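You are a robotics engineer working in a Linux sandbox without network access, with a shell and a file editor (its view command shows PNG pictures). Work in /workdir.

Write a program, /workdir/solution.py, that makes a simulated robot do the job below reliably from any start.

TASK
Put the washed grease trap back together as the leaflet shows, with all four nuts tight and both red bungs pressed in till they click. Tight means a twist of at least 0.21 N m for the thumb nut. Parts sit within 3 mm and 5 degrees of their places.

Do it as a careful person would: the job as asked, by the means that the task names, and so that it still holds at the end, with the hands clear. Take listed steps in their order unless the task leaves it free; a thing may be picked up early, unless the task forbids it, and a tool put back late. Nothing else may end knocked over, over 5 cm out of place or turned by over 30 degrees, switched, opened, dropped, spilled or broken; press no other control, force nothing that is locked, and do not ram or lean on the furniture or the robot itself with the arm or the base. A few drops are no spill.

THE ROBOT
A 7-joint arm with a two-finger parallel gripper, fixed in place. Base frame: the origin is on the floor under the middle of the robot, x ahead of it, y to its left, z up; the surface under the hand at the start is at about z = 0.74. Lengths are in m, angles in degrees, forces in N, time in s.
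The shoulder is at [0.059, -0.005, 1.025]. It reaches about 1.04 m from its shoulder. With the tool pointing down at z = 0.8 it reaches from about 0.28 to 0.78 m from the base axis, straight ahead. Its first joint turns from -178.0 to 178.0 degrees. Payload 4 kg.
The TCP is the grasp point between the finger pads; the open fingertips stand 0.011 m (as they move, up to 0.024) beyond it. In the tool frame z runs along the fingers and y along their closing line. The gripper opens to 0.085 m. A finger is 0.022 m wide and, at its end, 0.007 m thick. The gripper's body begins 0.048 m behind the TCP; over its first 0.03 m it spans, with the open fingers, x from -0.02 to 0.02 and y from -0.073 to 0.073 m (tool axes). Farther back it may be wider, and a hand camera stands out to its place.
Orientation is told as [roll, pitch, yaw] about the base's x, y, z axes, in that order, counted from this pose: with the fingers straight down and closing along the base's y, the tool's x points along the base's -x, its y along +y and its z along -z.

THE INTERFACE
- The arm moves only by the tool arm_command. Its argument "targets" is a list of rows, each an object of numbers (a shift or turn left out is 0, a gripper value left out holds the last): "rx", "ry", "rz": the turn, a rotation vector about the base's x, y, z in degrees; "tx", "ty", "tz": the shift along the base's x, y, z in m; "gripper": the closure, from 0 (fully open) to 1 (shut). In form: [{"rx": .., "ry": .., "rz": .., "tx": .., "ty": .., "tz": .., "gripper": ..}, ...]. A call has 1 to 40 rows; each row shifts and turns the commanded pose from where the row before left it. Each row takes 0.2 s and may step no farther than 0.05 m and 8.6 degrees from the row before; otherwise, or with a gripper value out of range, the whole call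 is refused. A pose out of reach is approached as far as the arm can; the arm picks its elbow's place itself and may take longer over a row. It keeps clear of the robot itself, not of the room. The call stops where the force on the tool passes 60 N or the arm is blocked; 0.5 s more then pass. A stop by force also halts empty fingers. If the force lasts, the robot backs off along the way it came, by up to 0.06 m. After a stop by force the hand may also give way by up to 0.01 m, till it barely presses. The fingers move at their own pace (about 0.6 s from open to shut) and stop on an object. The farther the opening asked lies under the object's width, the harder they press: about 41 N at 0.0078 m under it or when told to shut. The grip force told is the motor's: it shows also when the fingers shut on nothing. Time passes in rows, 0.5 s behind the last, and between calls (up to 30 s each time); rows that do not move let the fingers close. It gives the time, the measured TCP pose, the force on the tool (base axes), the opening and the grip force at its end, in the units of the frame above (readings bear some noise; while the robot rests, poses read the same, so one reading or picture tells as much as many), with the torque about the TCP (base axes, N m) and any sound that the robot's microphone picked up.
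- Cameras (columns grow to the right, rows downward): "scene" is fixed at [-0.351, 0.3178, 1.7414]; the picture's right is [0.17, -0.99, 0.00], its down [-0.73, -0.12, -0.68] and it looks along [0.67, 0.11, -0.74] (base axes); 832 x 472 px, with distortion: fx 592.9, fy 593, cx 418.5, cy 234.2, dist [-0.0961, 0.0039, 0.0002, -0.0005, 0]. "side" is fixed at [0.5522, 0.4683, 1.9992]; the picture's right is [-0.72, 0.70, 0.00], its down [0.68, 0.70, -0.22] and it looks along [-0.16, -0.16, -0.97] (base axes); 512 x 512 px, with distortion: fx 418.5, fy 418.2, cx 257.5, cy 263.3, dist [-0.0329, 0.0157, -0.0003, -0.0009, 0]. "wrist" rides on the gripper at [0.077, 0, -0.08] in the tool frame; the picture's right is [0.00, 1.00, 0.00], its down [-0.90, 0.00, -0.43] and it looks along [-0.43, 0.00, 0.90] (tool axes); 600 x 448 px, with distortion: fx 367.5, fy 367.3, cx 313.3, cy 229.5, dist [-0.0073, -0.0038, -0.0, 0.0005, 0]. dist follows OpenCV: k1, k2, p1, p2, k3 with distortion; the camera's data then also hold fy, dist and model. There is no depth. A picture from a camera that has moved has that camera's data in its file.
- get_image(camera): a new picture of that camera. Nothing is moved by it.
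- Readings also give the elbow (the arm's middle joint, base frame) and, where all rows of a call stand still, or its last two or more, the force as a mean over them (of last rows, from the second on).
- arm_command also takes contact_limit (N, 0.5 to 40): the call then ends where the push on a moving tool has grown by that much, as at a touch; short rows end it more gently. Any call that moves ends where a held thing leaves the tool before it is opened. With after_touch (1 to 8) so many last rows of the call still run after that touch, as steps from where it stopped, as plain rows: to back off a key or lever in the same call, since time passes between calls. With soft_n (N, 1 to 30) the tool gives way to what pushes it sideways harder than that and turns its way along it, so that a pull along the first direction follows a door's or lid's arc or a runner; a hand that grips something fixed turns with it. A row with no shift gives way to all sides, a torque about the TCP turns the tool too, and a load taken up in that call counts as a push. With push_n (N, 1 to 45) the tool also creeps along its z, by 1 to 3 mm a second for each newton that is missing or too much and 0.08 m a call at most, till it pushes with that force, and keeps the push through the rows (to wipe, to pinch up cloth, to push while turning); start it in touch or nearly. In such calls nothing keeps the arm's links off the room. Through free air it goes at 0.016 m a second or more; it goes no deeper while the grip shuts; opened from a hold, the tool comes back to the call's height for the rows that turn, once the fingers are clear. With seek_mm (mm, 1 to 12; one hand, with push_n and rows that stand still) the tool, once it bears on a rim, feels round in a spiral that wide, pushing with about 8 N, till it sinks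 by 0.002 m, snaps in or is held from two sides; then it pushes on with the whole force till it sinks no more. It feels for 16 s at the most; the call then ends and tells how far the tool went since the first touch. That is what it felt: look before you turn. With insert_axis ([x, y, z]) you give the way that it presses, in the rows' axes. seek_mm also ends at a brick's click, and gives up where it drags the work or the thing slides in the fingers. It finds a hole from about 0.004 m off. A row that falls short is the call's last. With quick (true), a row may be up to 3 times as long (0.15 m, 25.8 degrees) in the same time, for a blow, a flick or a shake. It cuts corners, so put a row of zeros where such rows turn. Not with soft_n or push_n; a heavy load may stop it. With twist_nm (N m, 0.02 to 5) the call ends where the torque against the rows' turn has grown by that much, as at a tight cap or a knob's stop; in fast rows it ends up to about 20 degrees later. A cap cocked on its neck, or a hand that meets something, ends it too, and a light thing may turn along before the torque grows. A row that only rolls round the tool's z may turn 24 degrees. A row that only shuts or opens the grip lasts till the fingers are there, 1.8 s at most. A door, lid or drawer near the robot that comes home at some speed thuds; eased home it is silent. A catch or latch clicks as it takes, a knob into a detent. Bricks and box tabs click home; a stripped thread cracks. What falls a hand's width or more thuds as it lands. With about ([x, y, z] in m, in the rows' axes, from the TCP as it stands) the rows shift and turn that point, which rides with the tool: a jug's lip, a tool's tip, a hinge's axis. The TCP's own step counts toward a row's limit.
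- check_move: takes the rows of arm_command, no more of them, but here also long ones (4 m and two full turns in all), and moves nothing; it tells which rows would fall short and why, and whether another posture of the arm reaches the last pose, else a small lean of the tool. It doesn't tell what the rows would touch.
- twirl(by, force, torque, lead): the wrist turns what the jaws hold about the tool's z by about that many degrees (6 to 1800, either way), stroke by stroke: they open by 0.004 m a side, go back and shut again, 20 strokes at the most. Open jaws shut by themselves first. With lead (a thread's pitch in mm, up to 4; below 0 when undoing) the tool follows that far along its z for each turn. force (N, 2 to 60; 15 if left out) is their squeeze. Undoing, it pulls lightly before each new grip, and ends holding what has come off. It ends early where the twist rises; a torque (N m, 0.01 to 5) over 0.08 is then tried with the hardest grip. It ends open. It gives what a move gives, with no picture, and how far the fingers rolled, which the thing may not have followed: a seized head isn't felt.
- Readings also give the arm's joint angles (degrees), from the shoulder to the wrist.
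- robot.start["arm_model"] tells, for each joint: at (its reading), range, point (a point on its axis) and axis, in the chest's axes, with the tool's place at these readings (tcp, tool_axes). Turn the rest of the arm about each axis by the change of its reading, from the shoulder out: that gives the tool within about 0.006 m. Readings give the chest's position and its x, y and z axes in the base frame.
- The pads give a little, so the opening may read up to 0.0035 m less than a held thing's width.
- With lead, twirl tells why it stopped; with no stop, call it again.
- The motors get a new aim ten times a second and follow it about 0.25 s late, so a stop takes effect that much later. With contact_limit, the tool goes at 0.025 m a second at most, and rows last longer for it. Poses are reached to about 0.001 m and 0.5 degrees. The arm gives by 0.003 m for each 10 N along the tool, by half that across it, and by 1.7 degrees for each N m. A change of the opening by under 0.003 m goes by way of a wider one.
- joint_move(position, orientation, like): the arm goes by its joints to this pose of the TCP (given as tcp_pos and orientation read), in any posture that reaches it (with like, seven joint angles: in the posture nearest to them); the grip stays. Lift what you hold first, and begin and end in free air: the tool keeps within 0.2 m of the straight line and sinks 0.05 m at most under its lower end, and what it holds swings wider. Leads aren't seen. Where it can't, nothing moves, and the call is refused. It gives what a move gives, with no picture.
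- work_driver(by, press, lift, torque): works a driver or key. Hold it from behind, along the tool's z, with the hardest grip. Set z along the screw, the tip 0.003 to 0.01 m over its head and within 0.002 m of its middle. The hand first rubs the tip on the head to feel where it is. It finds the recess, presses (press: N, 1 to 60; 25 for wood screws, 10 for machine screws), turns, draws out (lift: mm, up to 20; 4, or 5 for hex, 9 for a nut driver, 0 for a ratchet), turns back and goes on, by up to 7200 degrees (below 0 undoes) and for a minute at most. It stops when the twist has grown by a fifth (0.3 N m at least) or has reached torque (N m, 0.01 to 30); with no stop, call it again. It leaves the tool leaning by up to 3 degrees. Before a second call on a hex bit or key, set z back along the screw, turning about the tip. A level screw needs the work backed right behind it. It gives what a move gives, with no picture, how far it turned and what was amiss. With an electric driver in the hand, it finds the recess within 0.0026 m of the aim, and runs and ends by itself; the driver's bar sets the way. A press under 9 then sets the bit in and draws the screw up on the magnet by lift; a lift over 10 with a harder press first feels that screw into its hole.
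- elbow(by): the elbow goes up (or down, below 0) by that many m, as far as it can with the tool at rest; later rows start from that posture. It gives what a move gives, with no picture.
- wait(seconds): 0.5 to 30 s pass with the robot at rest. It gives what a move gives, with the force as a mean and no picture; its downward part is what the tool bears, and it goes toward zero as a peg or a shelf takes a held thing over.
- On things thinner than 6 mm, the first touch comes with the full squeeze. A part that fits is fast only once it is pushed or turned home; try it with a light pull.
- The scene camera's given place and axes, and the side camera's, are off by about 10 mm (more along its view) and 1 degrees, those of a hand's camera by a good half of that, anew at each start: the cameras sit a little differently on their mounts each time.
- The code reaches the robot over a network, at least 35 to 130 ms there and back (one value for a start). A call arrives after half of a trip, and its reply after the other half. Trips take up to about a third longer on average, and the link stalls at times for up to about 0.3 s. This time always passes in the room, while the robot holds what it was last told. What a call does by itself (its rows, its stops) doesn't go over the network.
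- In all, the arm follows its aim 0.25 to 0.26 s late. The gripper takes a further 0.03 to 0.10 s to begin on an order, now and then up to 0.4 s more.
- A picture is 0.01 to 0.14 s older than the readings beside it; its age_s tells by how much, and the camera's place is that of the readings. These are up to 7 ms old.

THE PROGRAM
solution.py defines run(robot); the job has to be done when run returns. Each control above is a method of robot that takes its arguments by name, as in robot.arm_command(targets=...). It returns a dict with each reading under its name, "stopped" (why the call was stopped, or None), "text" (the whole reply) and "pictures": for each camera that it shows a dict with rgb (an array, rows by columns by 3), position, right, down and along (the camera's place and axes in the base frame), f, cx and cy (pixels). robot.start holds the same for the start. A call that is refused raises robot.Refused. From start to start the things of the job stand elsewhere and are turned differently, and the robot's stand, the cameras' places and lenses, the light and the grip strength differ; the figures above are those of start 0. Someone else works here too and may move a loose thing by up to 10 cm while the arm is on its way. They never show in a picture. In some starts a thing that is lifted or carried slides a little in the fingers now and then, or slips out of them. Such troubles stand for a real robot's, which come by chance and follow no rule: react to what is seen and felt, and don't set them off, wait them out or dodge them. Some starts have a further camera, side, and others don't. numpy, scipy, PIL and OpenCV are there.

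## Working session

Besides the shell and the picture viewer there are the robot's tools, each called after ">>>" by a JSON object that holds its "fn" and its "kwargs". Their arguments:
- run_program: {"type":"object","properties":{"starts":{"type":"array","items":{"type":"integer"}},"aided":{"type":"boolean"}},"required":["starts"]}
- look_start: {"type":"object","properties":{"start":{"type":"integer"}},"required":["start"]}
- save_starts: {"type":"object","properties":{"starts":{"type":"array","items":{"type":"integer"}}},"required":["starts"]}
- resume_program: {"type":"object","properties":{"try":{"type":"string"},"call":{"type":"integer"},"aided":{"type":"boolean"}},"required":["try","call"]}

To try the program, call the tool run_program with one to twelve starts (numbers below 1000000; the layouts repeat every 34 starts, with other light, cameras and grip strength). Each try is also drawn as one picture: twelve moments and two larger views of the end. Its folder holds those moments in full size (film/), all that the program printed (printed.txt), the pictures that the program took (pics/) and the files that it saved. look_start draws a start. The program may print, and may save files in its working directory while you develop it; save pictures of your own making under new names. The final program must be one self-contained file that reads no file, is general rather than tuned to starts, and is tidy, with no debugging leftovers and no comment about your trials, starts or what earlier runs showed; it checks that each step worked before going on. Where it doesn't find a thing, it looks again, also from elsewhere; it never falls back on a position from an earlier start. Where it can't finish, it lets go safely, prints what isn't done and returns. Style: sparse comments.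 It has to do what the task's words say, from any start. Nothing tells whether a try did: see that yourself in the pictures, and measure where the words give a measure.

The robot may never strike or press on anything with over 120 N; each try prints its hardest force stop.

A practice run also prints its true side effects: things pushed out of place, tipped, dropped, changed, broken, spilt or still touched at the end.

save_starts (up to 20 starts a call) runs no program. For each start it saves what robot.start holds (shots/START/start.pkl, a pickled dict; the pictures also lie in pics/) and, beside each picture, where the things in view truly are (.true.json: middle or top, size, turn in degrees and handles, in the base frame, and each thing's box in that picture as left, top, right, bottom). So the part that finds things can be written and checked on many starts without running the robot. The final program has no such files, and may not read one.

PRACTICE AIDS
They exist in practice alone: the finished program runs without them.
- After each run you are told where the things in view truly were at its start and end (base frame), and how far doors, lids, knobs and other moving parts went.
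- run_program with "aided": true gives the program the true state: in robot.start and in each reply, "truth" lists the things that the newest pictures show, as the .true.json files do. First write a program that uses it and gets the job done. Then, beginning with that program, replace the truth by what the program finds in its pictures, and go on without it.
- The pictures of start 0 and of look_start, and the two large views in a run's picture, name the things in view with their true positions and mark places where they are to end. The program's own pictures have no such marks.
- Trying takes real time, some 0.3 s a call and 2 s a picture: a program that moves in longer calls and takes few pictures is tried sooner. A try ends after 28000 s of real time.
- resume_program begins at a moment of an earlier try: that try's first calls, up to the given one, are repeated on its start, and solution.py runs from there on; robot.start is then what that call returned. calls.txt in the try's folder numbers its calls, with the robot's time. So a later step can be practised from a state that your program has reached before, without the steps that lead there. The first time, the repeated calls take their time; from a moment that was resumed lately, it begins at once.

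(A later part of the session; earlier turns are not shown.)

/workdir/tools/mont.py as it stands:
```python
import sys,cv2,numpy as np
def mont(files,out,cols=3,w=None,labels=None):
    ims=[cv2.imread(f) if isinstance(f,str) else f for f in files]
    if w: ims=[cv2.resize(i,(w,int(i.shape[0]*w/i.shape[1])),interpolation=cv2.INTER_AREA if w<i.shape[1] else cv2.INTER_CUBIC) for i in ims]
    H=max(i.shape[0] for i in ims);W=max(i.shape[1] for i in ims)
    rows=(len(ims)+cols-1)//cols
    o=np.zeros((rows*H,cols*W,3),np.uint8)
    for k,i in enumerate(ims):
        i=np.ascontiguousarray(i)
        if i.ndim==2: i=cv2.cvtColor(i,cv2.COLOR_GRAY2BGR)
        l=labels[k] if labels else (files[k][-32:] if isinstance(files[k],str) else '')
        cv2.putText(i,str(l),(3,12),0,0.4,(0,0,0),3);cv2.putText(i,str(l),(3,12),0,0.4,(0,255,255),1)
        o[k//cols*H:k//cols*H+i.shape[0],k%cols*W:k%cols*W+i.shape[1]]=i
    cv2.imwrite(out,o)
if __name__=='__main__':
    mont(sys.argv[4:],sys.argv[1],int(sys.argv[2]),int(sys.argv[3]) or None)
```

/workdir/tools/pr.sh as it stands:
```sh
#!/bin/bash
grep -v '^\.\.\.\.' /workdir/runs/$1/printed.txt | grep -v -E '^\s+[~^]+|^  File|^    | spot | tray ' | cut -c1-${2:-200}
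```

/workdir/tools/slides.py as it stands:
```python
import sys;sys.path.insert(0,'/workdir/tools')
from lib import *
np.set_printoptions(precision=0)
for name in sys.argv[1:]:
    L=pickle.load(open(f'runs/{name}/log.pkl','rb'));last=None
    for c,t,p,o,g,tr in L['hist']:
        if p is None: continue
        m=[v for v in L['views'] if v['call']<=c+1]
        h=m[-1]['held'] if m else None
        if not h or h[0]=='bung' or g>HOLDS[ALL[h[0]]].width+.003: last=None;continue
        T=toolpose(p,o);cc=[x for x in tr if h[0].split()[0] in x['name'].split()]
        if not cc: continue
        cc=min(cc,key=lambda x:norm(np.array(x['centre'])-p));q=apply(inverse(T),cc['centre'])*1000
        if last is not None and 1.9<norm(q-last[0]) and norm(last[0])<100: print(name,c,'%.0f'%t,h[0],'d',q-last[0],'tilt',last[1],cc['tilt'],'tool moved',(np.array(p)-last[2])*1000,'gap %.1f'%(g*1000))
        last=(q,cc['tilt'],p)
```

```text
truly, at the end (base frame, m): grease trap tank middle [0.503, 0.479, 0.808], turned 50.0 degrees; strainer basket middle [0.445, 0.41, 0.797], turned 50.0 degrees; slotted black baffle middle [0.473, 0.443, 0.798], turned 50.0 degrees; blue weir baffle middle [0.506, 0.481, 0.798], turned 50.0 degrees; orange outlet baffle middle [0.535, 0.518, 0.798], turned 50.0 degrees; enzyme cartridge middle [0.49, 0.462, 0.791], turned 149.0 degrees; white standpipe middle [0.561, 0.547, 0.78], turned -10.0 degrees; grey trap bell middle [0.561, 0.547, 0.812], turned -141.0 degrees; grease trap lid middle [0.502, 0.479, 0.878], turned 50.0 degrees; nylon collar middle [0.454, 0.333, 0.864], turned 180.0 degrees; nylon collar middle [0.369, 0.404, 0.864], turned -22.0 degrees; nylon collar middle [0.552, 0.624, 0.864], turned -71.0 degrees; nylon collar middle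 [0.637, 0.553, 0.864], turned -99.0 degrees; thumb nut middle [0.454, 0.334, 0.876], turned 46.0 degrees; thumb nut middle [0.604, 0.549, 0.867], turned -125.0 degrees; thumb nut middle [0.552, 0.624, 0.876], turned -43.0 degrees
.........................................................................................................................................................................................................................................................................................................................................................................................................................................................................................................................................................................................................................................................................................................................................................................................................................................................................................................................................................................................................................................................................................................................................................................................................................................................................................................................................................................................................................................................................................................................................................................................................................................................................................................................................................................................................................................................................................................................................................................................................................................................................................................................................................................................................................................................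..........................................................................................................................................................................................................................................................................................
1228 v144 2024s END left 3 real 2.46e+03 cpu 58

start 5: the program ran to its end; ended at 545 s after 326 calls; force stops 0; side effects: none; picture: runs/017_start5/film.png
truly, at the start (base frame, m): grease trap tank middle [0.504, 0.47, 0.808], turned -44.0 degrees; strainer basket middle [0.66, 0.15, 0.794], turned -128.0 degrees; slotted black baffle middle [0.721, 0.251, 0.795], turned 45.0 degrees; blue weir baffle middle [0.687, 0.218, 0.795], turned 45.0 degrees; orange outlet baffle middle [0.755, 0.285, 0.795], turned 45.0 degrees; enzyme cartridge middle [0.842, 0.197, 0.788], turned -148.0 degrees; white standpipe middle [0.891, 0.117, 0.773], turned -86.0 degrees; grey trap bell middle [0.721, -0.02, 0.773], turned -41.0 degrees; grease trap lid middle [0.154, 0.713, 0.776], turned -31.0 degrees; nylon collar middle [0.282, 0.395, 0.748], turned 160.0 degrees; nylon collar middle [0.497, 0.289, 0.748], turned -7.0 degrees; nylon collar middle [0.25, 0.432, 0.748], turned 139.0 degrees; nylon collar middle [0.383, 0.209, 0.744], turned 172.0 degrees; thumb nut middle [0.302, 0.455, 0.751], turned -157.0 degrees; thumb nut middle [0.444, 0.35, 0.751], turned -50.0 degrees; thumb nut middle [0.643, 0.508, 0.747], turned 24.0 degrees
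truly, at the end (base frame, m): grease trap tank middle [0.504, 0.47, 0.808], turned -44.0 degrees; strainer basket middle [0.44, 0.531, 0.797], turned -45.0 degrees; slotted black baffle middle [0.471, 0.501, 0.798], turned 136.0 degrees; blue weir baffle middle [0.506, 0.467, 0.798], turned 136.0 degrees; orange outlet baffle middle [0.54, 0.434, 0.798], turned 136.0 degrees; enzyme cartridge middle [0.489, 0.484, 0.791], turned -148.0 degrees; white standpipe middle [0.568, 0.407, 0.78], turned -154.0 degrees; grey trap bell middle [0.568, 0.408, 0.812], turned -71.0 degrees; grease trap lid middle [0.504, 0.47, 0.878], turned -45.0 degrees; nylon collar middle [0.568, 0.329, 0.864], turned 159.0 degrees; nylon collar middle [0.441, 0.61, 0.864], turned 24.0 degrees; nylon collar middle [0.242, 0.432, 0.748], turned 120.0 degrees; nylon collar middle [0.363, 0.531, 0.864], turned 173.0 degrees; thumb nut middle [0.302, 0.455, 0.751], turned -157.0 degrees; thumb nut middle [0.444, 0.35, 0.751], turned -50.0 degrees; thumb nut middle [0.643, 0.508, 0.747], turned 24.0 degrees
......................................................................................................................................................................................................................................................................................................................................................................................................................................................................................................................................................................................................................................................................................................................................................................................................................................................................................................................................................................................................................................................................................................................................................................................................................................................................................................................................................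...................................................................................................................................................................................................................................................................................................................................................................................................................................................................................................................................................................................................................................................................................................................................................................................................................................................................................................................................................................................................................................................................................................................................................................................................
326 v91 545s END left 7 real 567 cpu 62.5

start 11: the program ran to its end; ended at 99 s after 61 calls; force stops 0; side effects: none; picture: runs/017_start11/film.png
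truly, at the start (base frame, m): grease trap tank middle [0.301, -0.435, 0.808], turned -135.0 degrees; strainer basket middle [0.016, -0.56, 0.794], turned -45.0 degrees; slotted black baffle middle [0.11, -0.65, 0.795], turned -45.0 degrees; blue weir baffle middle [0.076, -0.617, 0.795], turned -45.0 degrees; orange outlet baffle middle [0.144, -0.684, 0.795], turned -45.0 degrees; enzyme cartridge middle [-0.095, -0.726, 0.784], turned -28.0 degrees; white standpipe middle [0.282, -0.632, 0.773], turned -124.0 degrees; grey trap bell middle [-0.078, -0.541, 0.777], turned -40.0 degrees; grease trap lid middle [0.656, -0.162, 0.777], turned 134.0 degrees; nylon collar middle [0.152, -0.268, 0.748], turned -35.0 degrees; nylon collar middle [0.069, -0.403, 0.748], turned -51.0 degrees; nylon collar middle [0.235, -0.133, 0.744], turned 5.0 degrees; nylon collar middle [0.129, -0.235, 0.744], turned -163.0 degrees; thumb nut middle [0.212, -0.25, 0.751], turned 145.0 degrees; thumb nut middle [0.233, -0.313, 0.751], turned -91.0 degrees; thumb nut middle [0.349, -0.551, 0.747], turned 136.0 degrees
truly, at the end (base frame, m): grease trap tank middle [0.301, -0.435, 0.808], turned -135.0 degrees; strainer basket middle [0.016, -0.56, 0.794], turned -45.0 degrees; slotted black baffle middle [0.11, -0.65, 0.795], turned -45.0 degrees; blue weir baffle middle [0.076, -0.617, 0.795], turned -45.0 degrees; orange outlet baffle middle [0.144, -0.684, 0.795], turned -45.0 degrees; enzyme cartridge middle [-0.095, -0.726, 0.784], turned -28.0 degrees; white standpipe middle [0.282, -0.632, 0.773], turned -124.0 degrees; grey trap bell middle [-0.078, -0.541, 0.777], turned -40.0 degrees; grease trap lid middle [0.656, -0.162, 0.777], turned 134.0 degrees; nylon collar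 middle [0.152, -0.268, 0.748], turned -35.0 degrees; nylon collar middle [0.069, -0.403, 0.748], turned -51.0 degrees; nylon collar middle [0.235, -0.133, 0.744], turned 5.0 degrees; nylon collar middle [0.129, -0.235, 0.744], turned -163.0 degrees; thumb nut middle [0.212, -0.25, 0.751], turned 145.0 degrees; thumb nut middle [0.233, -0.313, 0.751], turned -91.0 degrees; thumb nut middle [0.349, -0.551, 0.747], turned 136.0 degrees
..........................................................................................................................................................................................................................................................................................................................................................................................................................................................................................................................................................................................................................................................................................................................................................................................................................................................................................................................................................................................................................................................................................................................................................................................................................................................................................................................................................................................................................................................................................................................................................................................................................................................................................................................................................................................................................................................................................................................................................................................................................................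................................................................................................................................................................................................................................................................................................................................................................................................................................................................................................................
61 v27 99s END left 18 real 147 cpu 39.1

start 24: the program ran to its end; ended at 617 s after 331 calls; force stops 0; side effects: none; picture: runs/017_start24/film.png
truly, at the start (base frame, m): grease trap tank middle [0.463, 0.469, 0.808], turned -144.0 degrees; strainer basket middle [0.633, 0.096, 0.794], turned 46.0 degrees; slotted black baffle middle [0.721, 0.192, 0.795], turned 46.0 degrees; blue weir baffle middle [0.688, 0.158, 0.795], turned 46.0 degrees; orange outlet baffle middle [0.755, 0.226, 0.795], turned 46.0 degrees; enzyme cartridge middle [0.556, 0.054, 0.788], turned -73.0 degrees; white standpipe middle [0.777, -0.007, 0.773], turned 158.0 degrees; grey trap bell middle [0.658, -0.047, 0.777], turned 30.0 degrees; grease trap lid middle [0.134, 0.61, 0.777], turned 37.0 degrees; nylon collar middle [0.151, 0.35, 0.748], turned 14.0 degrees; nylon collar middle [0.257, 0.384, 0.748], turned 62.0 degrees; nylon collar middle [0.48, 0.266, 0.744], turned -163.0 degrees; nylon collar middle [0.268, 0.158, 0.744], turned -101.0 degrees; thumb nut middle [0.419, 0.045, 0.747], turned -178.0 degrees; thumb nut middle [0.194, 0.256, 0.747], turned 24.0 degrees; thumb nut middle [0.231, 0.206, 0.747], turned 33.0 degrees
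truly, at the end (base frame, m): grease trap tank middle [0.463, 0.469, 0.808], turned -144.0 degrees; strainer basket middle [0.534, 0.523, 0.797], turned -144.0 degrees; slotted black baffle middle [0.501, 0.495, 0.798], turned -144.0 degrees; blue weir baffle middle [0.46, 0.465, 0.798], turned 36.0 degrees; orange outlet baffle middle [0.423, 0.439, 0.798], turned 36.0 degrees; enzyme cartridge middle [0.48, 0.481, 0.791], turned -62.0 degrees; white standpipe middle [0.389, 0.416, 0.78], turned -171.0 degrees; grey trap bell middle [0.389, 0.416, 0.812], turned 70.0 degrees; grease trap lid middle [0.463, 0.468, 0.878], turned 36.0 degrees; nylon collar middle [0.152, 0.325, 0.748], turned 16.0 degrees; nylon collar middle [0.201, 0.402, 0.748], turned -104.0 degrees; nylon collar middle [0.547, 0.596, 0.864], turned 167.0 degrees; nylon collar middle [0.611, 0.508, 0.864], turned 10.0 degrees; thumb nut middle [0.419, 0.045, 0.747], turned -178.0 degrees; thumb nut middle [0.194, 0.256, 0.747], turned 24.0 degrees; thumb nut middle [0.231, 0.206, 0.747], turned 33.0 degrees
.....................................................................................................................................................................................................................................................................................................................................................................................................................................................................................................................................................................................................................................................................................................................................................................................................................................................................................................................................................................................................................................................................................................................................................................................................................................................................................................................................................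...................................................................................................................................................................................................................................................................................................................................................................................................................................................................................................................................................................................................................................................................................................................................................................................................................................................................................................................................................................................................................................................................................................................................................................................................
331 v105 617s END left 8 real 636 cpu 80.8

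start 29: the program ran to its end; ended at 593 s after 336 calls; force stops 0; side effects: trap plug1 on the floor; picture: runs/017_start29/film.png
truly, at the start (base frame, m): grease trap tank middle [0.741, -0.049, 0.808], turned 119.0 degrees; strainer basket middle [0.507, -0.335, 0.794], turned 0.0 degrees; slotted black baffle middle [0.637, -0.332, 0.795], turned 0.0 degrees; blue weir baffle middle [0.59, -0.332, 0.795], turned 0.0 degrees; orange outlet baffle middle [0.685, -0.332, 0.795], turned 0.0 degrees; enzyme cartridge middle [0.416, -0.292, 0.788], turned 116.0 degrees; white standpipe middle [0.773, -0.454, 0.773], turned 44.0 degrees; grey trap bell middle [0.551, -0.576, 0.773], turned -49.0 degrees; grease trap lid middle [0.57, 0.403, 0.776], turned 109.0 degrees; nylon collar middle [0.375, -0.059, 0.744], turned 67.0 degrees; nylon collar middle [0.495, -0.088, 0.748], turned -22.0 degrees; nylon collar middle [0.486, 0.111, 0.748], turned -136.0 degrees; nylon collar middle [0.421, -0.097, 0.748], turned -90.0 degrees; thumb nut middle [0.48, 0.028, 0.751], turned -33.0 degrees; thumb nut middle [0.475, -0.05, 0.751], turned -90.0 degrees; thumb nut middle [0.542, -0.119, 0.747], turned 152.0 degrees
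truly, at the end (base frame, m): grease trap tank middle [0.741, -0.049, 0.808], turned 119.0 degrees; strainer basket middle [0.783, -0.127, 0.797], turned 119.0 degrees; slotted black baffle middle [0.763, -0.089, 0.798], turned 119.0 degrees; blue weir baffle middle [0.738, -0.046, 0.798], turned 119.0 degrees; orange outlet baffle middle [0.716, -0.006, 0.798], turned 119.0 degrees; enzyme cartridge middle [0.751, -0.068, 0.791], turned 125.0 degrees; white standpipe middle [0.697, 0.03, 0.78], turned -177.0 degrees; grey trap bell middle [0.698, 0.029, 0.812], turned 59.0 degrees; grease trap lid middle [0.74, -0.05, 0.878], turned -61.0 degrees; nylon collar middle [0.761, -0.201, 0.864], turned 165.0 degrees; nylon collar middle [0.72, 0.102, 0.864], turned -103.0 degrees; nylon collar middle [0.494, 0.105, 0.748], turned 167.0 degrees; nylon collar middle [0.857, -0.149, 0.864], turned -152.0 degrees; thumb nut middle [0.47, 0.024, 0.751], turned -39.0 degrees; thumb nut middle [0.457, -0.054, 0.751], turned -95.0 degrees; thumb nut middle [0.542, -0.119, 0.747], turned 152.0 degrees
.........................................................................................................................................................................................................................................................................................................................................................................................................................................................................................................................................................................................................................................................................................................................................................................................................................................................................................................................................................................................................................................................................................................................................................................................................................................................................................................................................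...............................................................................................................................................................................................................................................................................................................................................................................................................................................................................................................................................................................................................................................................................................................................................................................................................................................................................................................................................................................................................................................................................................................................................................................................................
336 v108 592s END left 7 real 606 cpu 68.7

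start 8: the program ran to its end; ended at 160 s after 99 calls; force stops 0; side effects: trap pipe is still touched; picture: runs/017_start8/film.png
truly, at the start (base frame, m): grease trap tank middle [0.699, -0.037, 0.808], turned -103.0 degrees; strainer basket middle [0.557, -0.335, 0.794], turned 0.0 degrees; slotted black baffle middle [0.687, -0.332, 0.795], turned 0.0 degrees; blue weir baffle middle [0.64, -0.332, 0.795], turned 0.0 degrees; orange outlet baffle middle [0.735, -0.332, 0.795], turned 0.0 degrees; enzyme cartridge middle [0.557, -0.456, 0.788], turned -144.0 degrees; white standpipe middle [0.487, -0.354, 0.777], turned -125.0 degrees; grey trap bell middle [0.677, -0.546, 0.773], turned 83.0 degrees; grease trap lid middle [0.627, 0.4, 0.776], turned -20.0 degrees; nylon collar middle [0.407, -0.071, 0.744], turned 41.0 degrees; nylon collar middle [0.458, -0.11, 0.748], turned 28.0 degrees; nylon collar middle [0.534, 0.057, 0.748], turned 76.0 degrees; nylon collar middle [0.398, -0.277, 0.744], turned 28.0 degrees; thumb nut middle [0.526, 0.013, 0.751], turned -90.0 degrees; thumb nut middle [0.526, -0.047, 0.751], turned -90.0 degrees; thumb nut middle [0.41, -0.117, 0.747], turned -156.0 degrees
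truly, at the end (base frame, m): grease trap tank middle [0.699, -0.037, 0.808], turned -103.0 degrees; strainer basket middle [0.557, -0.335, 0.794], turned 0.0 degrees; slotted black baffle middle [0.687, -0.332, 0.795], turned 0.0 degrees; blue weir baffle middle [0.64, -0.332, 0.795], turned 0.0 degrees; orange outlet baffle middle [0.735, -0.332, 0.795], turned 0.0 degrees; enzyme cartridge middle [0.557, -0.456, 0.788], turned -144.0 degrees; white standpipe middle [0.679, -0.121, 0.781], turned -28.0 degrees; grey trap bell middle [0.677, -0.546, 0.773], turned 83.0 degrees; grease trap lid middle [0.627, 0.4, 0.776], turned -20.0 degrees; nylon collar middle [0.407, -0.071, 0.744], turned 41.0 degrees; nylon collar middle [0.458, -0.11, 0.748], turned 28.0 degrees; nylon collar middle [0.534, 0.057, 0.748], turned 76.0 degrees; nylon collar middle [0.398, -0.277, 0.744], turned 28.0 degrees; thumb nut middle [0.526, 0.013, 0.751], turned -90.0 degrees; thumb nut middle [0.526, -0.047, 0.751], turned -90.0 degrees; thumb nut middle [0.41, -0.117, 0.747], turned -156.0 degrees
..................................................................................................................................................................................................................................................................................................................................................................................................................................................................................................................................................................................................................................................................................................................................................................................................................................................................................................................................................................................................................................................................................................................................................................................................................................................................................................................................................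.......................................................................................................................................................................................................................................................................................................................................................................................................................................................................................................................................................................................................................................................................................................................................................................................................................................................................................................................................................................................................................................................................................................................................................................................................
99 v16 160s END left 18 real 188 cpu 18.7

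start 0: the program ran to its end; ended at 1018 s after 514 calls; force stops 0; side effects: none; picture: runs/017_start0/film.png
truly, at the start (base frame, m): grease trap tank middle [0.516, 0.389, 0.808], turned 129.0 degrees; strainer basket middle [0.585, 0.015, 0.794], turned 135.0 degrees; slotted black baffle middle [0.685, 0.145, 0.795], turned 45.0 degrees; blue weir baffle middle [0.652, 0.112, 0.795], turned 45.0 degrees; orange outlet baffle middle [0.719, 0.179, 0.795], turned 45.0 degrees; enzyme cartridge middle [0.518, 0.058, 0.788], turned -142.0 degrees; white standpipe middle [0.492, -0.056, 0.773], turned 73.0 degrees; grey trap bell middle [0.718, -0.169, 0.773], turned 116.0 degrees; grease trap lid middle [0.215, 0.685, 0.777], turned 140.0 degrees; nylon collar middle [0.44, 0.289, 0.744], turned 118.0 degrees; nylon collar middle [0.463, 0.206, 0.744], turned -54.0 degrees; nylon collar middle [0.448, 0.167, 0.748], turned -90.0 degrees; nylon collar middle [0.409, 0.03, 0.744], turned 65.0 degrees; thumb nut middle [0.199, 0.351, 0.747], turned 134.0 degrees; thumb nut middle [0.435, 0.097, 0.751], turned 171.0 degrees; thumb nut middle [0.318, 0.135, 0.747], turned -3.0 degrees
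truly, at the end (base frame, m): grease trap tank middle [0.516, 0.389, 0.808], turned 129.0 degrees; strainer basket middle [0.573, 0.322, 0.797], turned 129.0 degrees; slotted black baffle middle [0.546, 0.354, 0.798], turned 129.0 degrees; blue weir baffle middle [0.514, 0.393, 0.798], turned 129.0 degrees; orange outlet baffle middle [0.484, 0.428, 0.798], turned 129.0 degrees; enzyme cartridge middle [0.529, 0.373, 0.791], turned -108.0 degrees; white standpipe middle [0.459, 0.459, 0.78], turned -42.0 degrees; grey trap bell middle [0.46, 0.459, 0.812], turned 141.0 degrees; grease trap lid middle [0.516, 0.389, 0.878], turned 129.0 degrees; nylon collar middle [0.468, 0.535, 0.864], turned -163.0 degrees; nylon collar middle [0.383, 0.465, 0.864], turned 169.0 degrees; nylon collar middle [0.564, 0.243, 0.864], turned -95.0 degrees; nylon collar middle [0.65, 0.314, 0.864], turned 59.0 degrees; thumb nut middle [0.649, 0.314, 0.876], turned -32.0 degrees; thumb nut middle [0.383, 0.465, 0.876], turned -107.0 degrees; thumb nut middle [0.319, 0.134, 0.747], turned -3.0 degrees
..................................................................................................................................................................................................................................................................................................................................................................................................................................................................................................................................................................................................................................................................................................................................................................................................................................................................................................................................................................................................................................................................................................................................................................................................................................................................................................................................................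................................................................................................................................................................................................................................................................................................................................................................................................................................................................................................................................................................................................................................................................................................................................................................................................................................................................................................................................................................................................................................................................................................................................................................................................
514 v129 1018s END left 4 real 1.16e+03 cpu 87.4

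start 3: the program ran to its end; ended at 1354 s after 716 calls; force stops 0; side effects: none; picture: runs/017_start3/film.png
truly, at the start (base frame, m): grease trap tank middle [0.474, 0.476, 0.808], turned -28.0 degrees; strainer basket middle [0.571, 0.053, 0.794], turned 89.0 degrees; slotted black baffle middle [0.615, 0.216, 0.795], turned 45.0 degrees; blue weir baffle middle [0.581, 0.182, 0.795], turned 45.0 degrees; orange outlet baffle middle [0.649, 0.25, 0.795], turned 45.0 degrees; enzyme cartridge middle [0.81, 0.225, 0.784], turned 169.0 degrees; white standpipe middle [0.435, 0.077, 0.777], turned 154.0 degrees; grey trap bell middle [0.734, -0.009, 0.773], turned 36.0 degrees; grease trap lid middle [0.065, 0.677, 0.776], turned 129.0 degrees; nylon collar middle [0.326, 0.113, 0.744], turned 82.0 degrees; nylon collar middle [0.109, 0.327, 0.744], turned 115.0 degrees; nylon collar middle [0.252, 0.439, 0.744], turned 150.0 degrees; nylon collar middle [0.156, 0.384, 0.748], turned 81.0 degrees; thumb nut middle [0.244, 0.204, 0.747], turned 106.0 degrees; thumb nut middle [0.269, 0.298, 0.751], turned -175.0 degrees; thumb nut middle [0.343, 0.258, 0.751], turned -45.0 degrees
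truly, at the end (base frame, m): grease trap tank middle [0.474, 0.477, 0.808], turned -28.0 degrees; strainer basket middle [0.395, 0.52, 0.797], turned 152.0 degrees; slotted black baffle middle [0.434, 0.499, 0.798], turned 152.0 degrees; blue weir baffle middle [0.478, 0.476, 0.798], turned 152.0 degrees; orange outlet baffle middle [0.519, 0.453, 0.798], turned 152.0 degrees; enzyme cartridge middle [0.455, 0.487, 0.791], turned -174.0 degrees; white standpipe middle [0.554, 0.435, 0.78], turned -69.0 degrees; grey trap bell middle [0.554, 0.435, 0.812], turned -98.0 degrees; grease trap lid middle [0.475, 0.477, 0.878], turned 152.0 degrees; nylon collar middle [0.374, 0.593, 0.864], turned 8.0 degrees; nylon collar middle [0.574, 0.361, 0.864], turned 112.0 degrees; nylon collar middle [0.322, 0.496, 0.864], turned 147.0 degrees; nylon collar middle [0.627, 0.458, 0.864], turned 138.0 degrees; thumb nut middle [0.574, 0.361, 0.876], turned 2.0 degrees; thumb nut middle [0.626, 0.458, 0.876], turned 148.0 degrees; thumb nut middle [0.322, 0.495, 0.876], turned -132.0 degrees
....................................................................................................................................................................................................................................................................................................................................................................................................................................................................................................................................................................................................................................................................................................................................................................................................................................................................................................................................................................................................................................................................................................................................................................................................................................................................................................................................................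..............................................................................................................................................................................................................................................................................................................................................................................................................................................................................................................................................................................................................................................................................................................................................................................................................................................................................................................................................................................................................................................................................................................................................................................................
716 v133 1354s END left 0 real 1.65e+03 cpu 41.2
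```

```bash
cd /workdir; for s in 18 5 11 24 29 8 0; do echo "=== $s"; tools/pr.sh 017_start$s 170 | grep -v -E ' (track|CHECK|in hand|mark|stroke) ' | tail -22; done
```

```text
=== 18
919 v107 1416s grip 28.2 [-0.485 -0.000 25.3] 25 <far>
926 v108 1429s nut touch [0.002 -0.313 5.5] 150 <far>
929 v108 1436s pull [-0.39 3.98 -4.42] 0.000 <far>
934 v109 1444s centre [0.678 -0.674 0.000] 0.813 <far>
1009 v109 1625s tighten [0.16 0.24 0.23 0.14 0.16 0.12 0.090 0.010 0.060 0.23 0.17 0.17 0.16 0.13 0.000 0.030 0.12 0.18 0.2 0.17 0.14 0.060] 22.3
1044 v109 1673s tighten [-0.010 0.13 0.26 0.21 0.14 0.14 0.11 0.040 0.000 0.15 0.26 0.19 0.13 0.13 0.060 -0.020 0.11 0.27 0.19 0.2 0.14 0.11] 21.8
1079 v109 1722s tighten [0.000 0.040 0.27 0.18 0.15 0.12 0.020 0.050 -0.020 0.17 0.21 0.2 0.17 0.080 0.010 0.050 0.000 0.18 0.22 0.18 0.14 0.060] 21.8
1114 v109 1770s tighten [0.030 -0.040 0.19 0.29 0.18 0.12 0.13 0.080 0.050 0.050 0.24 0.2 0.17 0.11 0.13 0.040 -0.000 0.21 0.19 0.21 0.16 0.14] 22.1
1149 v109 1819s tighten [0.060 -0.010 0.18 0.2 0.2 0.14 0.15 0.050 0.010 0.010 0.23 0.24 0.17 0.16 0.060 0.070 0.020 0.14 0.28 0.23 0.18 0.15] 22.1
1152 v110 1822s ===== nut
1152 v110 1822s chosen 26.6 [-32 0.009 0.000 0.000] 45.5 True [0.337 0.234 0.744]
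1154 v111 1826s refine nut [0.159 0.34 0.492] 0.000 0.723 <err -0.1 -0.5 1.3 t0>
1156 v112 1829s refine nut [0.049 0.008 0.000] 0.000 0.7 <err -0.1 -0.5 1.3 t0>
1158 v113 1831s refine nut [0.001 0.089 0.000] 0.000 0.67 <err -0.1 -0.4 1.3 t0>
1161 v114 1834s grip 27.9 [-14.6 0.000 32.8] 39 <err 0.3 -0.0 1.3 t0>
1165 v115 1845s !!  stopped in row 4: the held thing left the tool; the commanded pose is now the measured one [-0.18 -0.1 0.96] 0.000
1165 v115 1845s SLIPPED [0.638 0.553 0.888] <err 6.5 -1.5 11.4 t38>
1167 v115 1848s find again nut
1228 v144 2024s EXC Traceback (most recent call last):
<run_path>.Failed: it is nowhere to be seen

1228 v144 2024s END left 3 real 2.46e+03 cpu 58
=== 5
286 v78 481s caught at 14.3 [-1.1 0.2 0.1] <err 0.4 0.6 -1.0 t1>
288 v79 482s caught at 14.5 [-1.6 -0.8 -0.5] <err 0.5 0.4 -0.8 t1>
289 v79 486s !!  stopped in row 3: it sank and bears again, or is held from two sides; the commanded pose is now the measured one [-0.99 -1.12 4.17] 18.3
291 v79 488s seek [-0.132 0.611 1.3] [0.000 -0.030 -0.050] <err -0.1 0.3 -0.9 t0>
292 v79 489s seated -0.606 [-0.1 0.3 2.6] <err -0.4 0.2 -0.9 t0>
295 v80 492s ===== collar
295 v80 492s chosen 13.8 [0.000 0.001 -0.007 0.000] 35.5 True [0.282 0.394 0.744]
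297 v81 503s refine collar [-0.256 0.018 -0.104] 0.000 0.852 <err -0.4 -0.6 0.8 t0>
299 v82 505s refine collar [-0.17 -0.025 0.000] 0.000 0.768 <err -0.6 -0.6 0.8 t0>
301 v83 507s refine collar [-0.061 -0.101 0.000] 0.000 0.689 <err -0.7 -0.7 0.8 t0>
304 v84 510s grip 18.1 [-6.57 0.000 25.5] 37 <err -0.7 -0.7 -0.2 t0>
309 v85 519s seated 0.000 [0.1 0.7 0.1] <err -0.8 0.3 -0.2 t0>
312 v86 522s ===== collar
312 v86 522s chosen 35.7 [-24 0.004 -0.007 0.000] 24.5 True [0.25 0.432 0.744]
314 v87 530s refine collar [-0.324 0.128 -0.072] 0.000 0.782 <err -0.6 -0.3 0.8 t0>
316 v88 532s refine collar [-0.019 0.068 0.000] 0.000 0.799 <err -0.6 -0.2 0.8 t0>
318 v89 534s refine collar [-0.032 0.137 0.000] 0.000 0.715 <err -0.6 -0.1 0.8 t0>
322 v89 539s find again collar
326 v91 545s EXC Traceback (most recent call last):
<run_path>.Failed: the hand cannot get at it

326 v91 545s END left 7 real 567 cpu 62.5
=== 11
23 v10 42s gauge 0.807 [0.185 0.674] [0.3 -0.435 0.74] [5.57 -2.66 -8.56]
23 v10 42s bench [0.716 0.534 0.431] [0.105 -0.243 0.74] -45.1
23 v10 42s leaflet [0.652 0.365 0.76 0.759 0.366 0.269]
47 v22 81s ===== standpipe
47 v22 81s chosen 2.65 [0.000 0.040 0.000 0.000] 49.7 True [0.281 -0.632 0.74]
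49 v23 90s refine standpipe [-0.239 0.411 0.302] 0.000 0.615 <err -0.9 0.1 0.1 t0>
51 v24 90s refine standpipe [0.008 0.010 0.000] 0.000 0.613 <err -0.9 0.1 0.1 t0>
53 v25 91s refine standpipe [0.045 0.057 0.000] 0.000 0.606 <err -0.9 0.1 0.1 t0>
57 v25 97s find again standpipe
61 v27 99s chosen 2.63 [0.000 0.040 0.000 0.000] 49.7 True [0.281 -0.632 0.739]
61 v27 99s EXC Traceback (most recent call last):
<run_path>.Failed: there is no clear way

61 v27 99s END left 18 real 147 cpu 39.1
=== 24
283 v87 518s chosen 41.8 [32 0.004 -0.007 0.000] 35.5 True [0.255 0.387 0.744]
285 v88 532s refine collar [-1.73 -0.838 0.163] 0.000 0.796 <err -0.4 -0.1 1.0 t0>
287 v89 534s refine collar [-0.038 0.106 0.000] 0.000 0.73 <err -0.5 0.1 1.0 t0>
289 v90 537s refine collar [0.061 0.097 0.000] 0.000 0.688 <err -0.4 0.2 1.0 t0>
293 v90 543s find again collar
297 v92 548s chosen 40.6 [-24 0.004 -0.007 0.000] 35.5 True [0.256 0.387 0.744]
299 v93 563s refine collar [-0.137 0.215 0.135] 0.000 0.803 <err -0.0 -0.6 1.0 t0>
301 v94 566s refine collar [-0.003 -0.022 0.000] 0.000 0.828 <err -0.0 -0.7 1.0 t0>
303 v95 568s refine collar [0.036 0.030 0.000] 0.000 0.801 <err 0.0 -0.6 1.0 t0>
307 v95 578s find again collar
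311 v97 582s chosen 17.4 [-16 0.004 0.000 0.000] 35.5 True [0.201 0.403 0.745]
313 v98 589s refine collar [-0.231 0.189 -0.327] 0.000 0.827 <err -0.8 -0.7 1.0 t0>
315 v99 591s refine collar [0.020 0.050 0.000] 0.000 0.829 <err -0.7 -0.6 1.0 t0>
317 v99 595s find again collar
321 v101 600s chosen 19.4 [-24 0.004 0.000 0.000] 35.5 True [0.201 0.403 0.743]
323 v102 606s refine collar [-0.179 0.217 1.71] 0.000 0.791 <err -0.7 -0.4 1.0 t0>
325 v103 609s refine collar [0.159 -0.182 0.000] 0.000 0.772 <err -0.5 -0.6 1.0 t0>
327 v103 613s find again collar
331 v105 617s EXC Traceback (most recent call last):
<run_path>.Failed: it could not be picked up

331 v105 617s END left 8 real 636 cpu 80.8
=== 29
290 v90 518s refine collar [-0.004 0.000 0.000] 0.000 0.719 <err -0.3 -0.3 0.5 t0>
292 v90 522s find again collar
296 v92 527s chosen 40.3 [24 0.004 0.007 0.000] 24.5 True [0.494 0.105 0.745]
298 v93 532s refine collar [-0.316 -0.115 -1.36] 0.000 0.745 <err -0.2 -0.1 0.5 t0>
300 v94 535s refine collar [-0.043 -0.053 0.000] 0.000 0.694 <err -0.3 -0.2 0.5 t0>
302 v94 539s find again collar
306 v96 543s chosen 40.3 [24 0.004 0.007 0.000] 24.5 True [0.494 0.105 0.744]
308 v97 549s refine collar [-0.27 -0.446 -0.431] 0.000 0.748 <err -0.3 -0.4 0.5 t0>
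310 v98 551s refine collar [-0.078 0.087 0.000] 0.000 0.709 <err -0.4 -0.3 0.5 t0>
312 v98 555s find again collar
316 v100 559s chosen 40.1 [24 0.004 0.007 0.000] 24.5 True [0.494 0.105 0.745]
318 v101 565s refine collar [-0.399 -0.051 -0.768] 0.000 0.726 <err -0.4 -0.1 0.5 t0>
320 v102 568s refine collar [0.004 -0.142 0.000] 0.000 0.65 <err -0.4 -0.2 0.5 t0>
322 v102 572s find again collar
326 v104 576s chosen 40.4 [24 0.004 0.007 0.000] 24.5 True [0.494 0.105 0.745]
328 v105 582s refine collar [-0.338 -0.262 -1.25] 0.000 0.741 <err -0.5 -0.2 0.5 t0>
330 v106 584s refine collar [0.028 -0.036 0.000] 0.000 0.693 <err -0.4 -0.3 0.5 t0>
332 v106 588s find again collar
336 v108 592s EXC Traceback (most recent call last):
<run_path>.Failed: it could not be picked up

336 v108 592s END left 7 real 606 cpu 68.7
=== 8
23 v10 44s gauge 0.793 [0.216 0.702] [0.7 -0.037 0.741] [0.010 3.19 5.45]
23 v10 44s bench [0.828 0.502 0.559] [0.398 -0.047 0.74] -0.027
23 v10 44s leaflet [0.692 0.358 0.42 0.805 0.307 0.261]
23 v10 44s ===== standpipe
23 v10 44s chosen 2.41 [0.000 0.040 0.000 0.000] 49.7 True [0.487 -0.354 0.745]
25 v11 65s refine standpipe [0.128 -0.243 -0.362] 0.000 0.764 <err 0.6 -0.1 0.5 t0>
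27 v12 67s refine standpipe [-0.031 0.019 0.000] 0.000 0.772 <err 0.5 -0.1 0.5 t0>
29 v13 69s refine standpipe [0.077 -0.019 0.000] 0.000 0.728 <err 0.6 -0.1 0.5 t0>
31 v14 71s grip 31.7 [-0.398 -0.000 63.4] 43 <err 0.6 -0.2 0.5 t0>
42 v16 90s SLID <err 0.4 -0.9 19.6 t8>
42 v16 90s caught at 22.5 [1 -0.9 0.2] <err 0.4 -0.9 19.6 t8>
99 v16 160s EXC Traceback (most recent call last):
<run_path>.Failed: it does not go in

99 v16 160s END left 18 real 188 cpu 18.7
=== 0
415 v115 797s chosen 9.38 [0.000 0.002 0.000 0.000] 45.5 True [0.434 0.096 0.744]
417 v116 804s refine nut [-0.016 0.584 -0.056] 0.000 0.809 <err -0.6 0.0 0.8 t0>
419 v117 806s refine nut [-0.042 -0.020 0.000] 0.000 0.802 <err -0.7 0.0 0.8 t0>
421 v118 809s refine nut [-0.118 0.053 0.000] 0.000 0.708 <err -0.8 0.1 0.8 t0>
424 v119 811s grip 27.8 [-0.268 0.000 25.2] 36 <err -0.5 0.5 -0.2 t1>
434 v120 832s nut touch [0.742 0.325 6.8] 150 <err 0.6 0.6 0.6 t0>
437 v120 839s pull [-1.79 -1.81 -2.64] 0.000 <err 0.0 -0.2 0.1 t0>
442 v121 845s centre [-0.129 0.275 0.000] 0.777 <err -0.1 -0.0 0.1 t0>
454 v122 883s centre [0.503 0.042 0.000] 0.801 <err 0.4 -0.0 0.4 t0>
495 v122 992s tighten [0.23 0.29 0.33] 40.5
498 v123 995s ===== nut
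498 v123 995s chosen 10.2 [8 0.002 0.000 0.000] 45.5 True [0.27 0.173 0.741]
500 v124 1001s refine nut [0.536 0.018 -0.673] 0.000 0.769 <far>
502 v125 1003s refine nut [-0.206 -0.255 0.000] 0.000 0.713 <far>
504 v126 1006s refine nut [-0.109 -0.155 0.000] 0.000 0.698 <far>
507 v127 1008s grip 27.6 [0.591 0.000 27] 38 <far>
508 v127 1010s SLIPPED [0.27 0.173 0.79] <far>
510 v127 1013s find again nut
514 v129 1018s EXC Traceback (most recent call last):
<run_path>.Failed: the hand cannot get at it

514 v129 1018s END left 4 real 1.16e+03 cpu 87.4
```

```bash
cd /workdir && cat > tools/ev.sh <<'E'
#!/bin/bash
for d in /workdir/runs/$1_start${2:-*}; do echo "=== $(basename $d)"; grep -E "${3:-SLID|SLIPPED|find again|NOT CONF|!!|LOST|pecked|seek|Failed|Error|pressed|NOTE}" $d/printed.txt | grep -v -E 'sank and bears|^  ' | sed 's/; the commanded pose is now the measured one//' | cut -c1-130; done
E
chmod +x tools/ev.sh; tools/ev.sh 017; for s in 13 22 18 5 11 24 29 8 0 3; do echo S$s; python3 tools/slides.py 017_start$s; done 2>&1 | cut -c1-170 | head -70
```

```text
=== 017_start0
85 v27 168s SLID <err -0.4 1.0 -0.5 t0>
230 v69 408s SLID <err -0.5 -0.1 0.9 t0>
243 v72 436s find again collar
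253 v76 456s find again collar
263 v80 475s find again collar
273 v84 494s find again collar
283 v88 514s find again collar
293 v92 533s find again collar
508 v127 1010s SLIPPED [0.27 0.173 0.79] <far>
510 v127 1013s find again nut
<run_path>.Failed: the hand cannot get at it
=== 017_start11
57 v25 97s find again standpipe
<run_path>.Failed: there is no clear way
=== 017_start13
193 v56 318s SLIPPED [0.31 0.653 0.807] <err 0.7 -0.1 51.3 t0>
195 v56 320s find again lid
283 v87 456s SLID <err 0.1 -0.0 0.5 t1>
548 v106 954s find again nut
844 v128 1472s !! heard: snap  [-5.5 -5.4 20.7] 0.2
844 v128 1472s pressed heard: snap [0.511 0.044 -2.17]
871 v134 1512s !! heard: snap  [-1 -4.7 15.3] 0.000
871 v134 1512s pressed heard: snap [3.28 -0.792 -2.15]
=== 017_start18
252 v77 416s SLID <err -0.6 -1.0 -1.8 t5>
1165 v115 1845s !!  stopped in row 4: the held thing left the tool [-0.18 -0.1 0.96] 0.000
1165 v115 1845s SLIPPED [0.638 0.553 0.888] <err 6.5 -1.5 11.4 t38>
1167 v115 1848s find again nut
<run_path>.Failed: it is nowhere to be seen
=== 017_start22
56 v21 124s SLID <err 0.4 0.5 0.6 t0>
68 v22 142s pecked in [0.000 0.000 0.000] [0.000 0.000 -0.000]
116 v35 218s SLID <err -5.5 3.2 5.2 t0>
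856 v122 1585s !! heard: snap  [-5.6 -6.9 14.7] 0.000
856 v122 1585s pressed heard: snap [-0.248 -1.57 -2.35]
881 v128 1624s !! heard: snap  [-4.5 -5.4 19.4] 0.000
881 v128 1624s pressed heard: snap [0.167 0.030 -2.42]
=== 017_start24
251 v75 454s find again collar
265 v80 482s find again collar
279 v85 513s find again collar
293 v90 543s find again collar
307 v95 578s find again collar
317 v99 595s find again collar
327 v103 613s find again collar
<run_path>.Failed: it could not be picked up
=== 017_start29
217 v64 389s SLID <err -1.2 -0.2 -2.3 t0>
255 v77 460s SLID <err -0.6 1.4 -0.0 t1>
269 v81 483s find again collar
280 v86 501s !! heard: thud  [0.28 0.42 1.77] 4.9
281 v86 503s !! heard: thud  [-0.3 0.14 -0.090] 36.2
282 v86 504s find again collar
292 v90 522s find again collar
302 v94 539s find again collar
312 v98 555s find again collar
322 v102 572s find again collar
332 v106 588s find again collar
<run_path>.Failed: it could not be picked up
=== 017_start3
49 v16 100s pecked in [-0.000 0.000 -0.000] [0.000 0.000 -0.000]
91 v28 168s SLID <err 0.1 0.2 0.1 t0>
167 v49 278s pecked in [0.000 0.000 -0.000] [0.000 0.000 0.000]
176 v51 295s find again basket
246 v76 403s SLID <err 0.3 0.0 1.1 t0>
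278 v85 448s seek [-1.04 -0.185 1.48] [0.020 -0.1 -0.060] <err -0.1 0.1 0.4 t0>
690 v126 1315s !! heard: snap  [-4.4 -5.1 17.4] 0.000
690 v126 1315s pressed heard: snap [-0.073 1.01 -2.38]
714 v132 1353s !! heard: snap  [-5.1 -5.8 17.6] 0.3
714 v132 1353s pressed heard: snap [-0.041 -0.768 -2.74]
=== 017_start5
1 v-1 2s !!  stopped in row 3: the arm was blocked (arm near the robot's body) [0.5 -0.1 -0.1] 85.2
76 v20 157s pecked in [-1.43 1.4 0.000] [0.000 0.000 -0.000]
104 v27 198s pecked in [0.000 0.000 0.000] [0.000 0.000 0.000]
148 v40 262s pecked in [0.000 0.000 0.000] [0.000 0.000 -0.000]
291 v79 488s seek [-0.132 0.611 1.3] [0.000 -0.030 -0.050] <err -0.1 0.3 -0.9 t0>
322 v89 539s find again collar
<run_path>.Failed: the hand cannot get at it
=== 017_start8
42 v16 90s SLID <err 0.4 -0.9 19.6 t8>
<run_path>.Failed: it does not go in
S13
017_start13 193 318 lid d [-8. -0. 50.] tilt 0 0 tool moved [ 0.  0. 50.] gap 0.0
S22
017_start22 114 214 orange baffle d [-1.  1.  4.] tilt 0 0 tool moved [ 0. -1.  0.] gap 4.2
017_start22 117 220 orange baffle d [-5.  0. -2.] tilt 0 1 tool moved [-1.  2.  0.] gap 4.2
017_start22 740 1332 nut d [-32.   0. -21.] tilt 0 0 tool moved [-20.  25. -21.] gap 27.6
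S18
017_start18 253 418 collar d [-0.  0. -3.] tilt 5 28 tool moved [ 0.  0. -3.] gap 17.6
017_start18 920 1417 nut d [138. -66. -75.] tilt 0 0 tool moved [ 0. -0. 50.] gap 28.2
017_start18 923 1426 nut d [-34.  -2. -22.] tilt 0 0 tool moved [-20.  27. -22.] gap 28.2
017_start18 1165 1845 nut d [-3. -6. 10.] tilt 0 38 tool moved [ -5.  32. -13.] gap 0.0
S5
S11
S24
S29
S8
017_start8 38 86 standpipe d [ 4. -1. 18.] tilt 0 8 tool moved [1. 1. 1.] gap 30.8
017_start8 43 91 standpipe d [5. 1. 1.] tilt 8 8 tool moved [-0.  4.  1.] gap 30.8
S0
017_start0 83 166 bell d [-0.  0.  3.] tilt 0 0 tool moved [-257.  628.   79.] gap 15.8
017_start0 508 1010 nut d [ 7.  2. 49.] tilt 0 0 tool moved [-1.  0. 50.] gap 0.0
S3
```

```bash
cd /workdir && cat tools/slides.py tools/lib.py
```

```text
import sys;sys.path.insert(0,'/workdir/tools')
from lib import *
np.set_printoptions(precision=0)
for name in sys.argv[1:]:
    L=pickle.load(open(f'runs/{name}/log.pkl','rb'));last=None
    for c,t,p,o,g,tr in L['hist']:
        if p is None: continue
        m=[v for v in L['views'] if v['call']<=c+1]
        h=m[-1]['held'] if m else None
        if not h or h[0]=='bung' or g>HOLDS[ALL[h[0]]].width+.003: last=None;continue
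        T=toolpose(p,o);cc=[x for x in tr if h[0].split()[0] in x['name'].split()]
        if not cc: continue
        cc=min(cc,key=lambda x:norm(np.array(x['centre'])-p));q=apply(inverse(T),cc['centre'])*1000
        if last is not None and 1.9<norm(q-last[0]) and norm(last[0])<100: print(name,c,'%.0f'%t,h[0],'d',q-last[0],'tilt',last[1],cc['tilt'],'tool moved',(np.array(p)-last[2])*1000,'gap %.1f'%(g*1000))
        last=(q,cc['tilt'],p)
import sys,pickle,time,glob
sys.path.insert(0,'/workdir/tools')
from mont import mont
for _f in sorted(glob.glob('/workdir/src/[a-y]_*.py')): exec(compile(open(_f).read(),_f,'exec'))
def log(*a): print(*a)
np.set_printoptions(precision=3,suppress=True,linewidth=170)
STARTS=(0,2,4,5,8,11,13,18,22,24,26,29)
def toolpose(p,o):
    T=shift(p);T[:3,:3]=Rotation.from_euler('xyz',o,degrees=True).as_matrix();return T@FINGERS_DOWN
def load(run):
    V=pickle.load(open(f'/workdir/runs/{run}/views.pkl','rb'));cam=Camera()
    views=[View(v,cam,toolpose(v['tcp'],v['ori']),v.get('gap',.085)) for v in V];cam.balance(views)
    T={}
    for v in V:
        for t in v.get('truth') or []: T[(t['name'],tuple(np.round(t['centre'],2)))]=t
    return views,cam,list(T.values())
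def draw(view,things,z=1,crop=None,others=None):
    im=view.rgb[...,::-1].astype(np.uint8).copy(); im[view.free==0]//=2; im[view.free==0,0]+=60
    lo=np.zeros(2,int)
    if crop is not None:
        u=view.pixels(view.outline(things[0])[0]);c=(u.min(0)+u.max(0))/2;h=(u.max(0)-u.min(0)).max()/2+15
        lo=np.clip(c-h,0,(560,400)).astype(int);hi=np.clip(c+h,lo+30,view.size).astype(int);im=im[lo[1]:hi[1],lo[0]:hi[0]];z=crop/max(hi-lo)
    im=cv2.resize(im,None,fx=z,fy=z,interpolation=cv2.INTER_CUBIC)
    for t in things:
        if not len(t.shape.edges): continue
        ok=view.visible_edges(t,[o for o in (things if others is None else others) if o is not t])
        for q in view.pixels(view.outline(t)[0])[ok]: cv2.circle(im,tuple(np.round(((q-lo+.5)*z-.5)*16).astype(int)),14,(255,0,255),-1,cv2.LINE_AA,4)
    return im
def he(cam): return np.r_[cam.offset[:3,3]*1000,turn_between(np.eye(4),cam.offset)]
ALL={s.name:s for s in (TANK,LID,BASKET,ORANGE,BLUE,BLACK,BELL,CARTRIDGE,STANDPIPE,BUNG,NUT,COLLAR,LEAFLET,BENCH)}
def shape_of(t):
    return next(s for n,s in ALL.items() if n.split()[0] in t['name'].split())
def true_thing(t):
    sh=shape_of(t);return Thing(sh,stand(*t['centre'][:2],t['foot_top_z'][0] if not t['tilt'] else t['centre'][2]-sh.height/2,t['yaw']))
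def undump(L): return [Thing(TRAYS[i] if n=='tray' else ALL[n],p) for n,i,p in L]
class Run:
    def __init__(s,name):
        s.dir=glob.glob(f'/workdir/runs/{name}*')[0] if '_' not in name else f'/workdir/runs/{name}'
        s.L=pickle.load(open(s.dir+'/log.pkl','rb'));s.cam=Camera();s.cam.offset,s.cam.white=s.L['offset'],s.L['white'];s.M=s.L['views']
        s.files=sorted(glob.glob(s.dir+'/pics/*_wrist.png'),key=lambda f:int(f.split('/')[-1].split('_')[0]))[-len(s.M):]
    def view(s,i):
        m=s.M[i];rgb=cv2.imread(s.files[i])[...,::-1]
        return View(dict(m,rgb=rgb),s.cam,m['tool'],m['gap'])
    def things(s,i): return undump(s.M[i]['things'])
    def held(s,i):
        h=s.M[i]['held'];return [Thing(ALL[h[0]],s.M[i]['tool']@h[1])] if h else []
```

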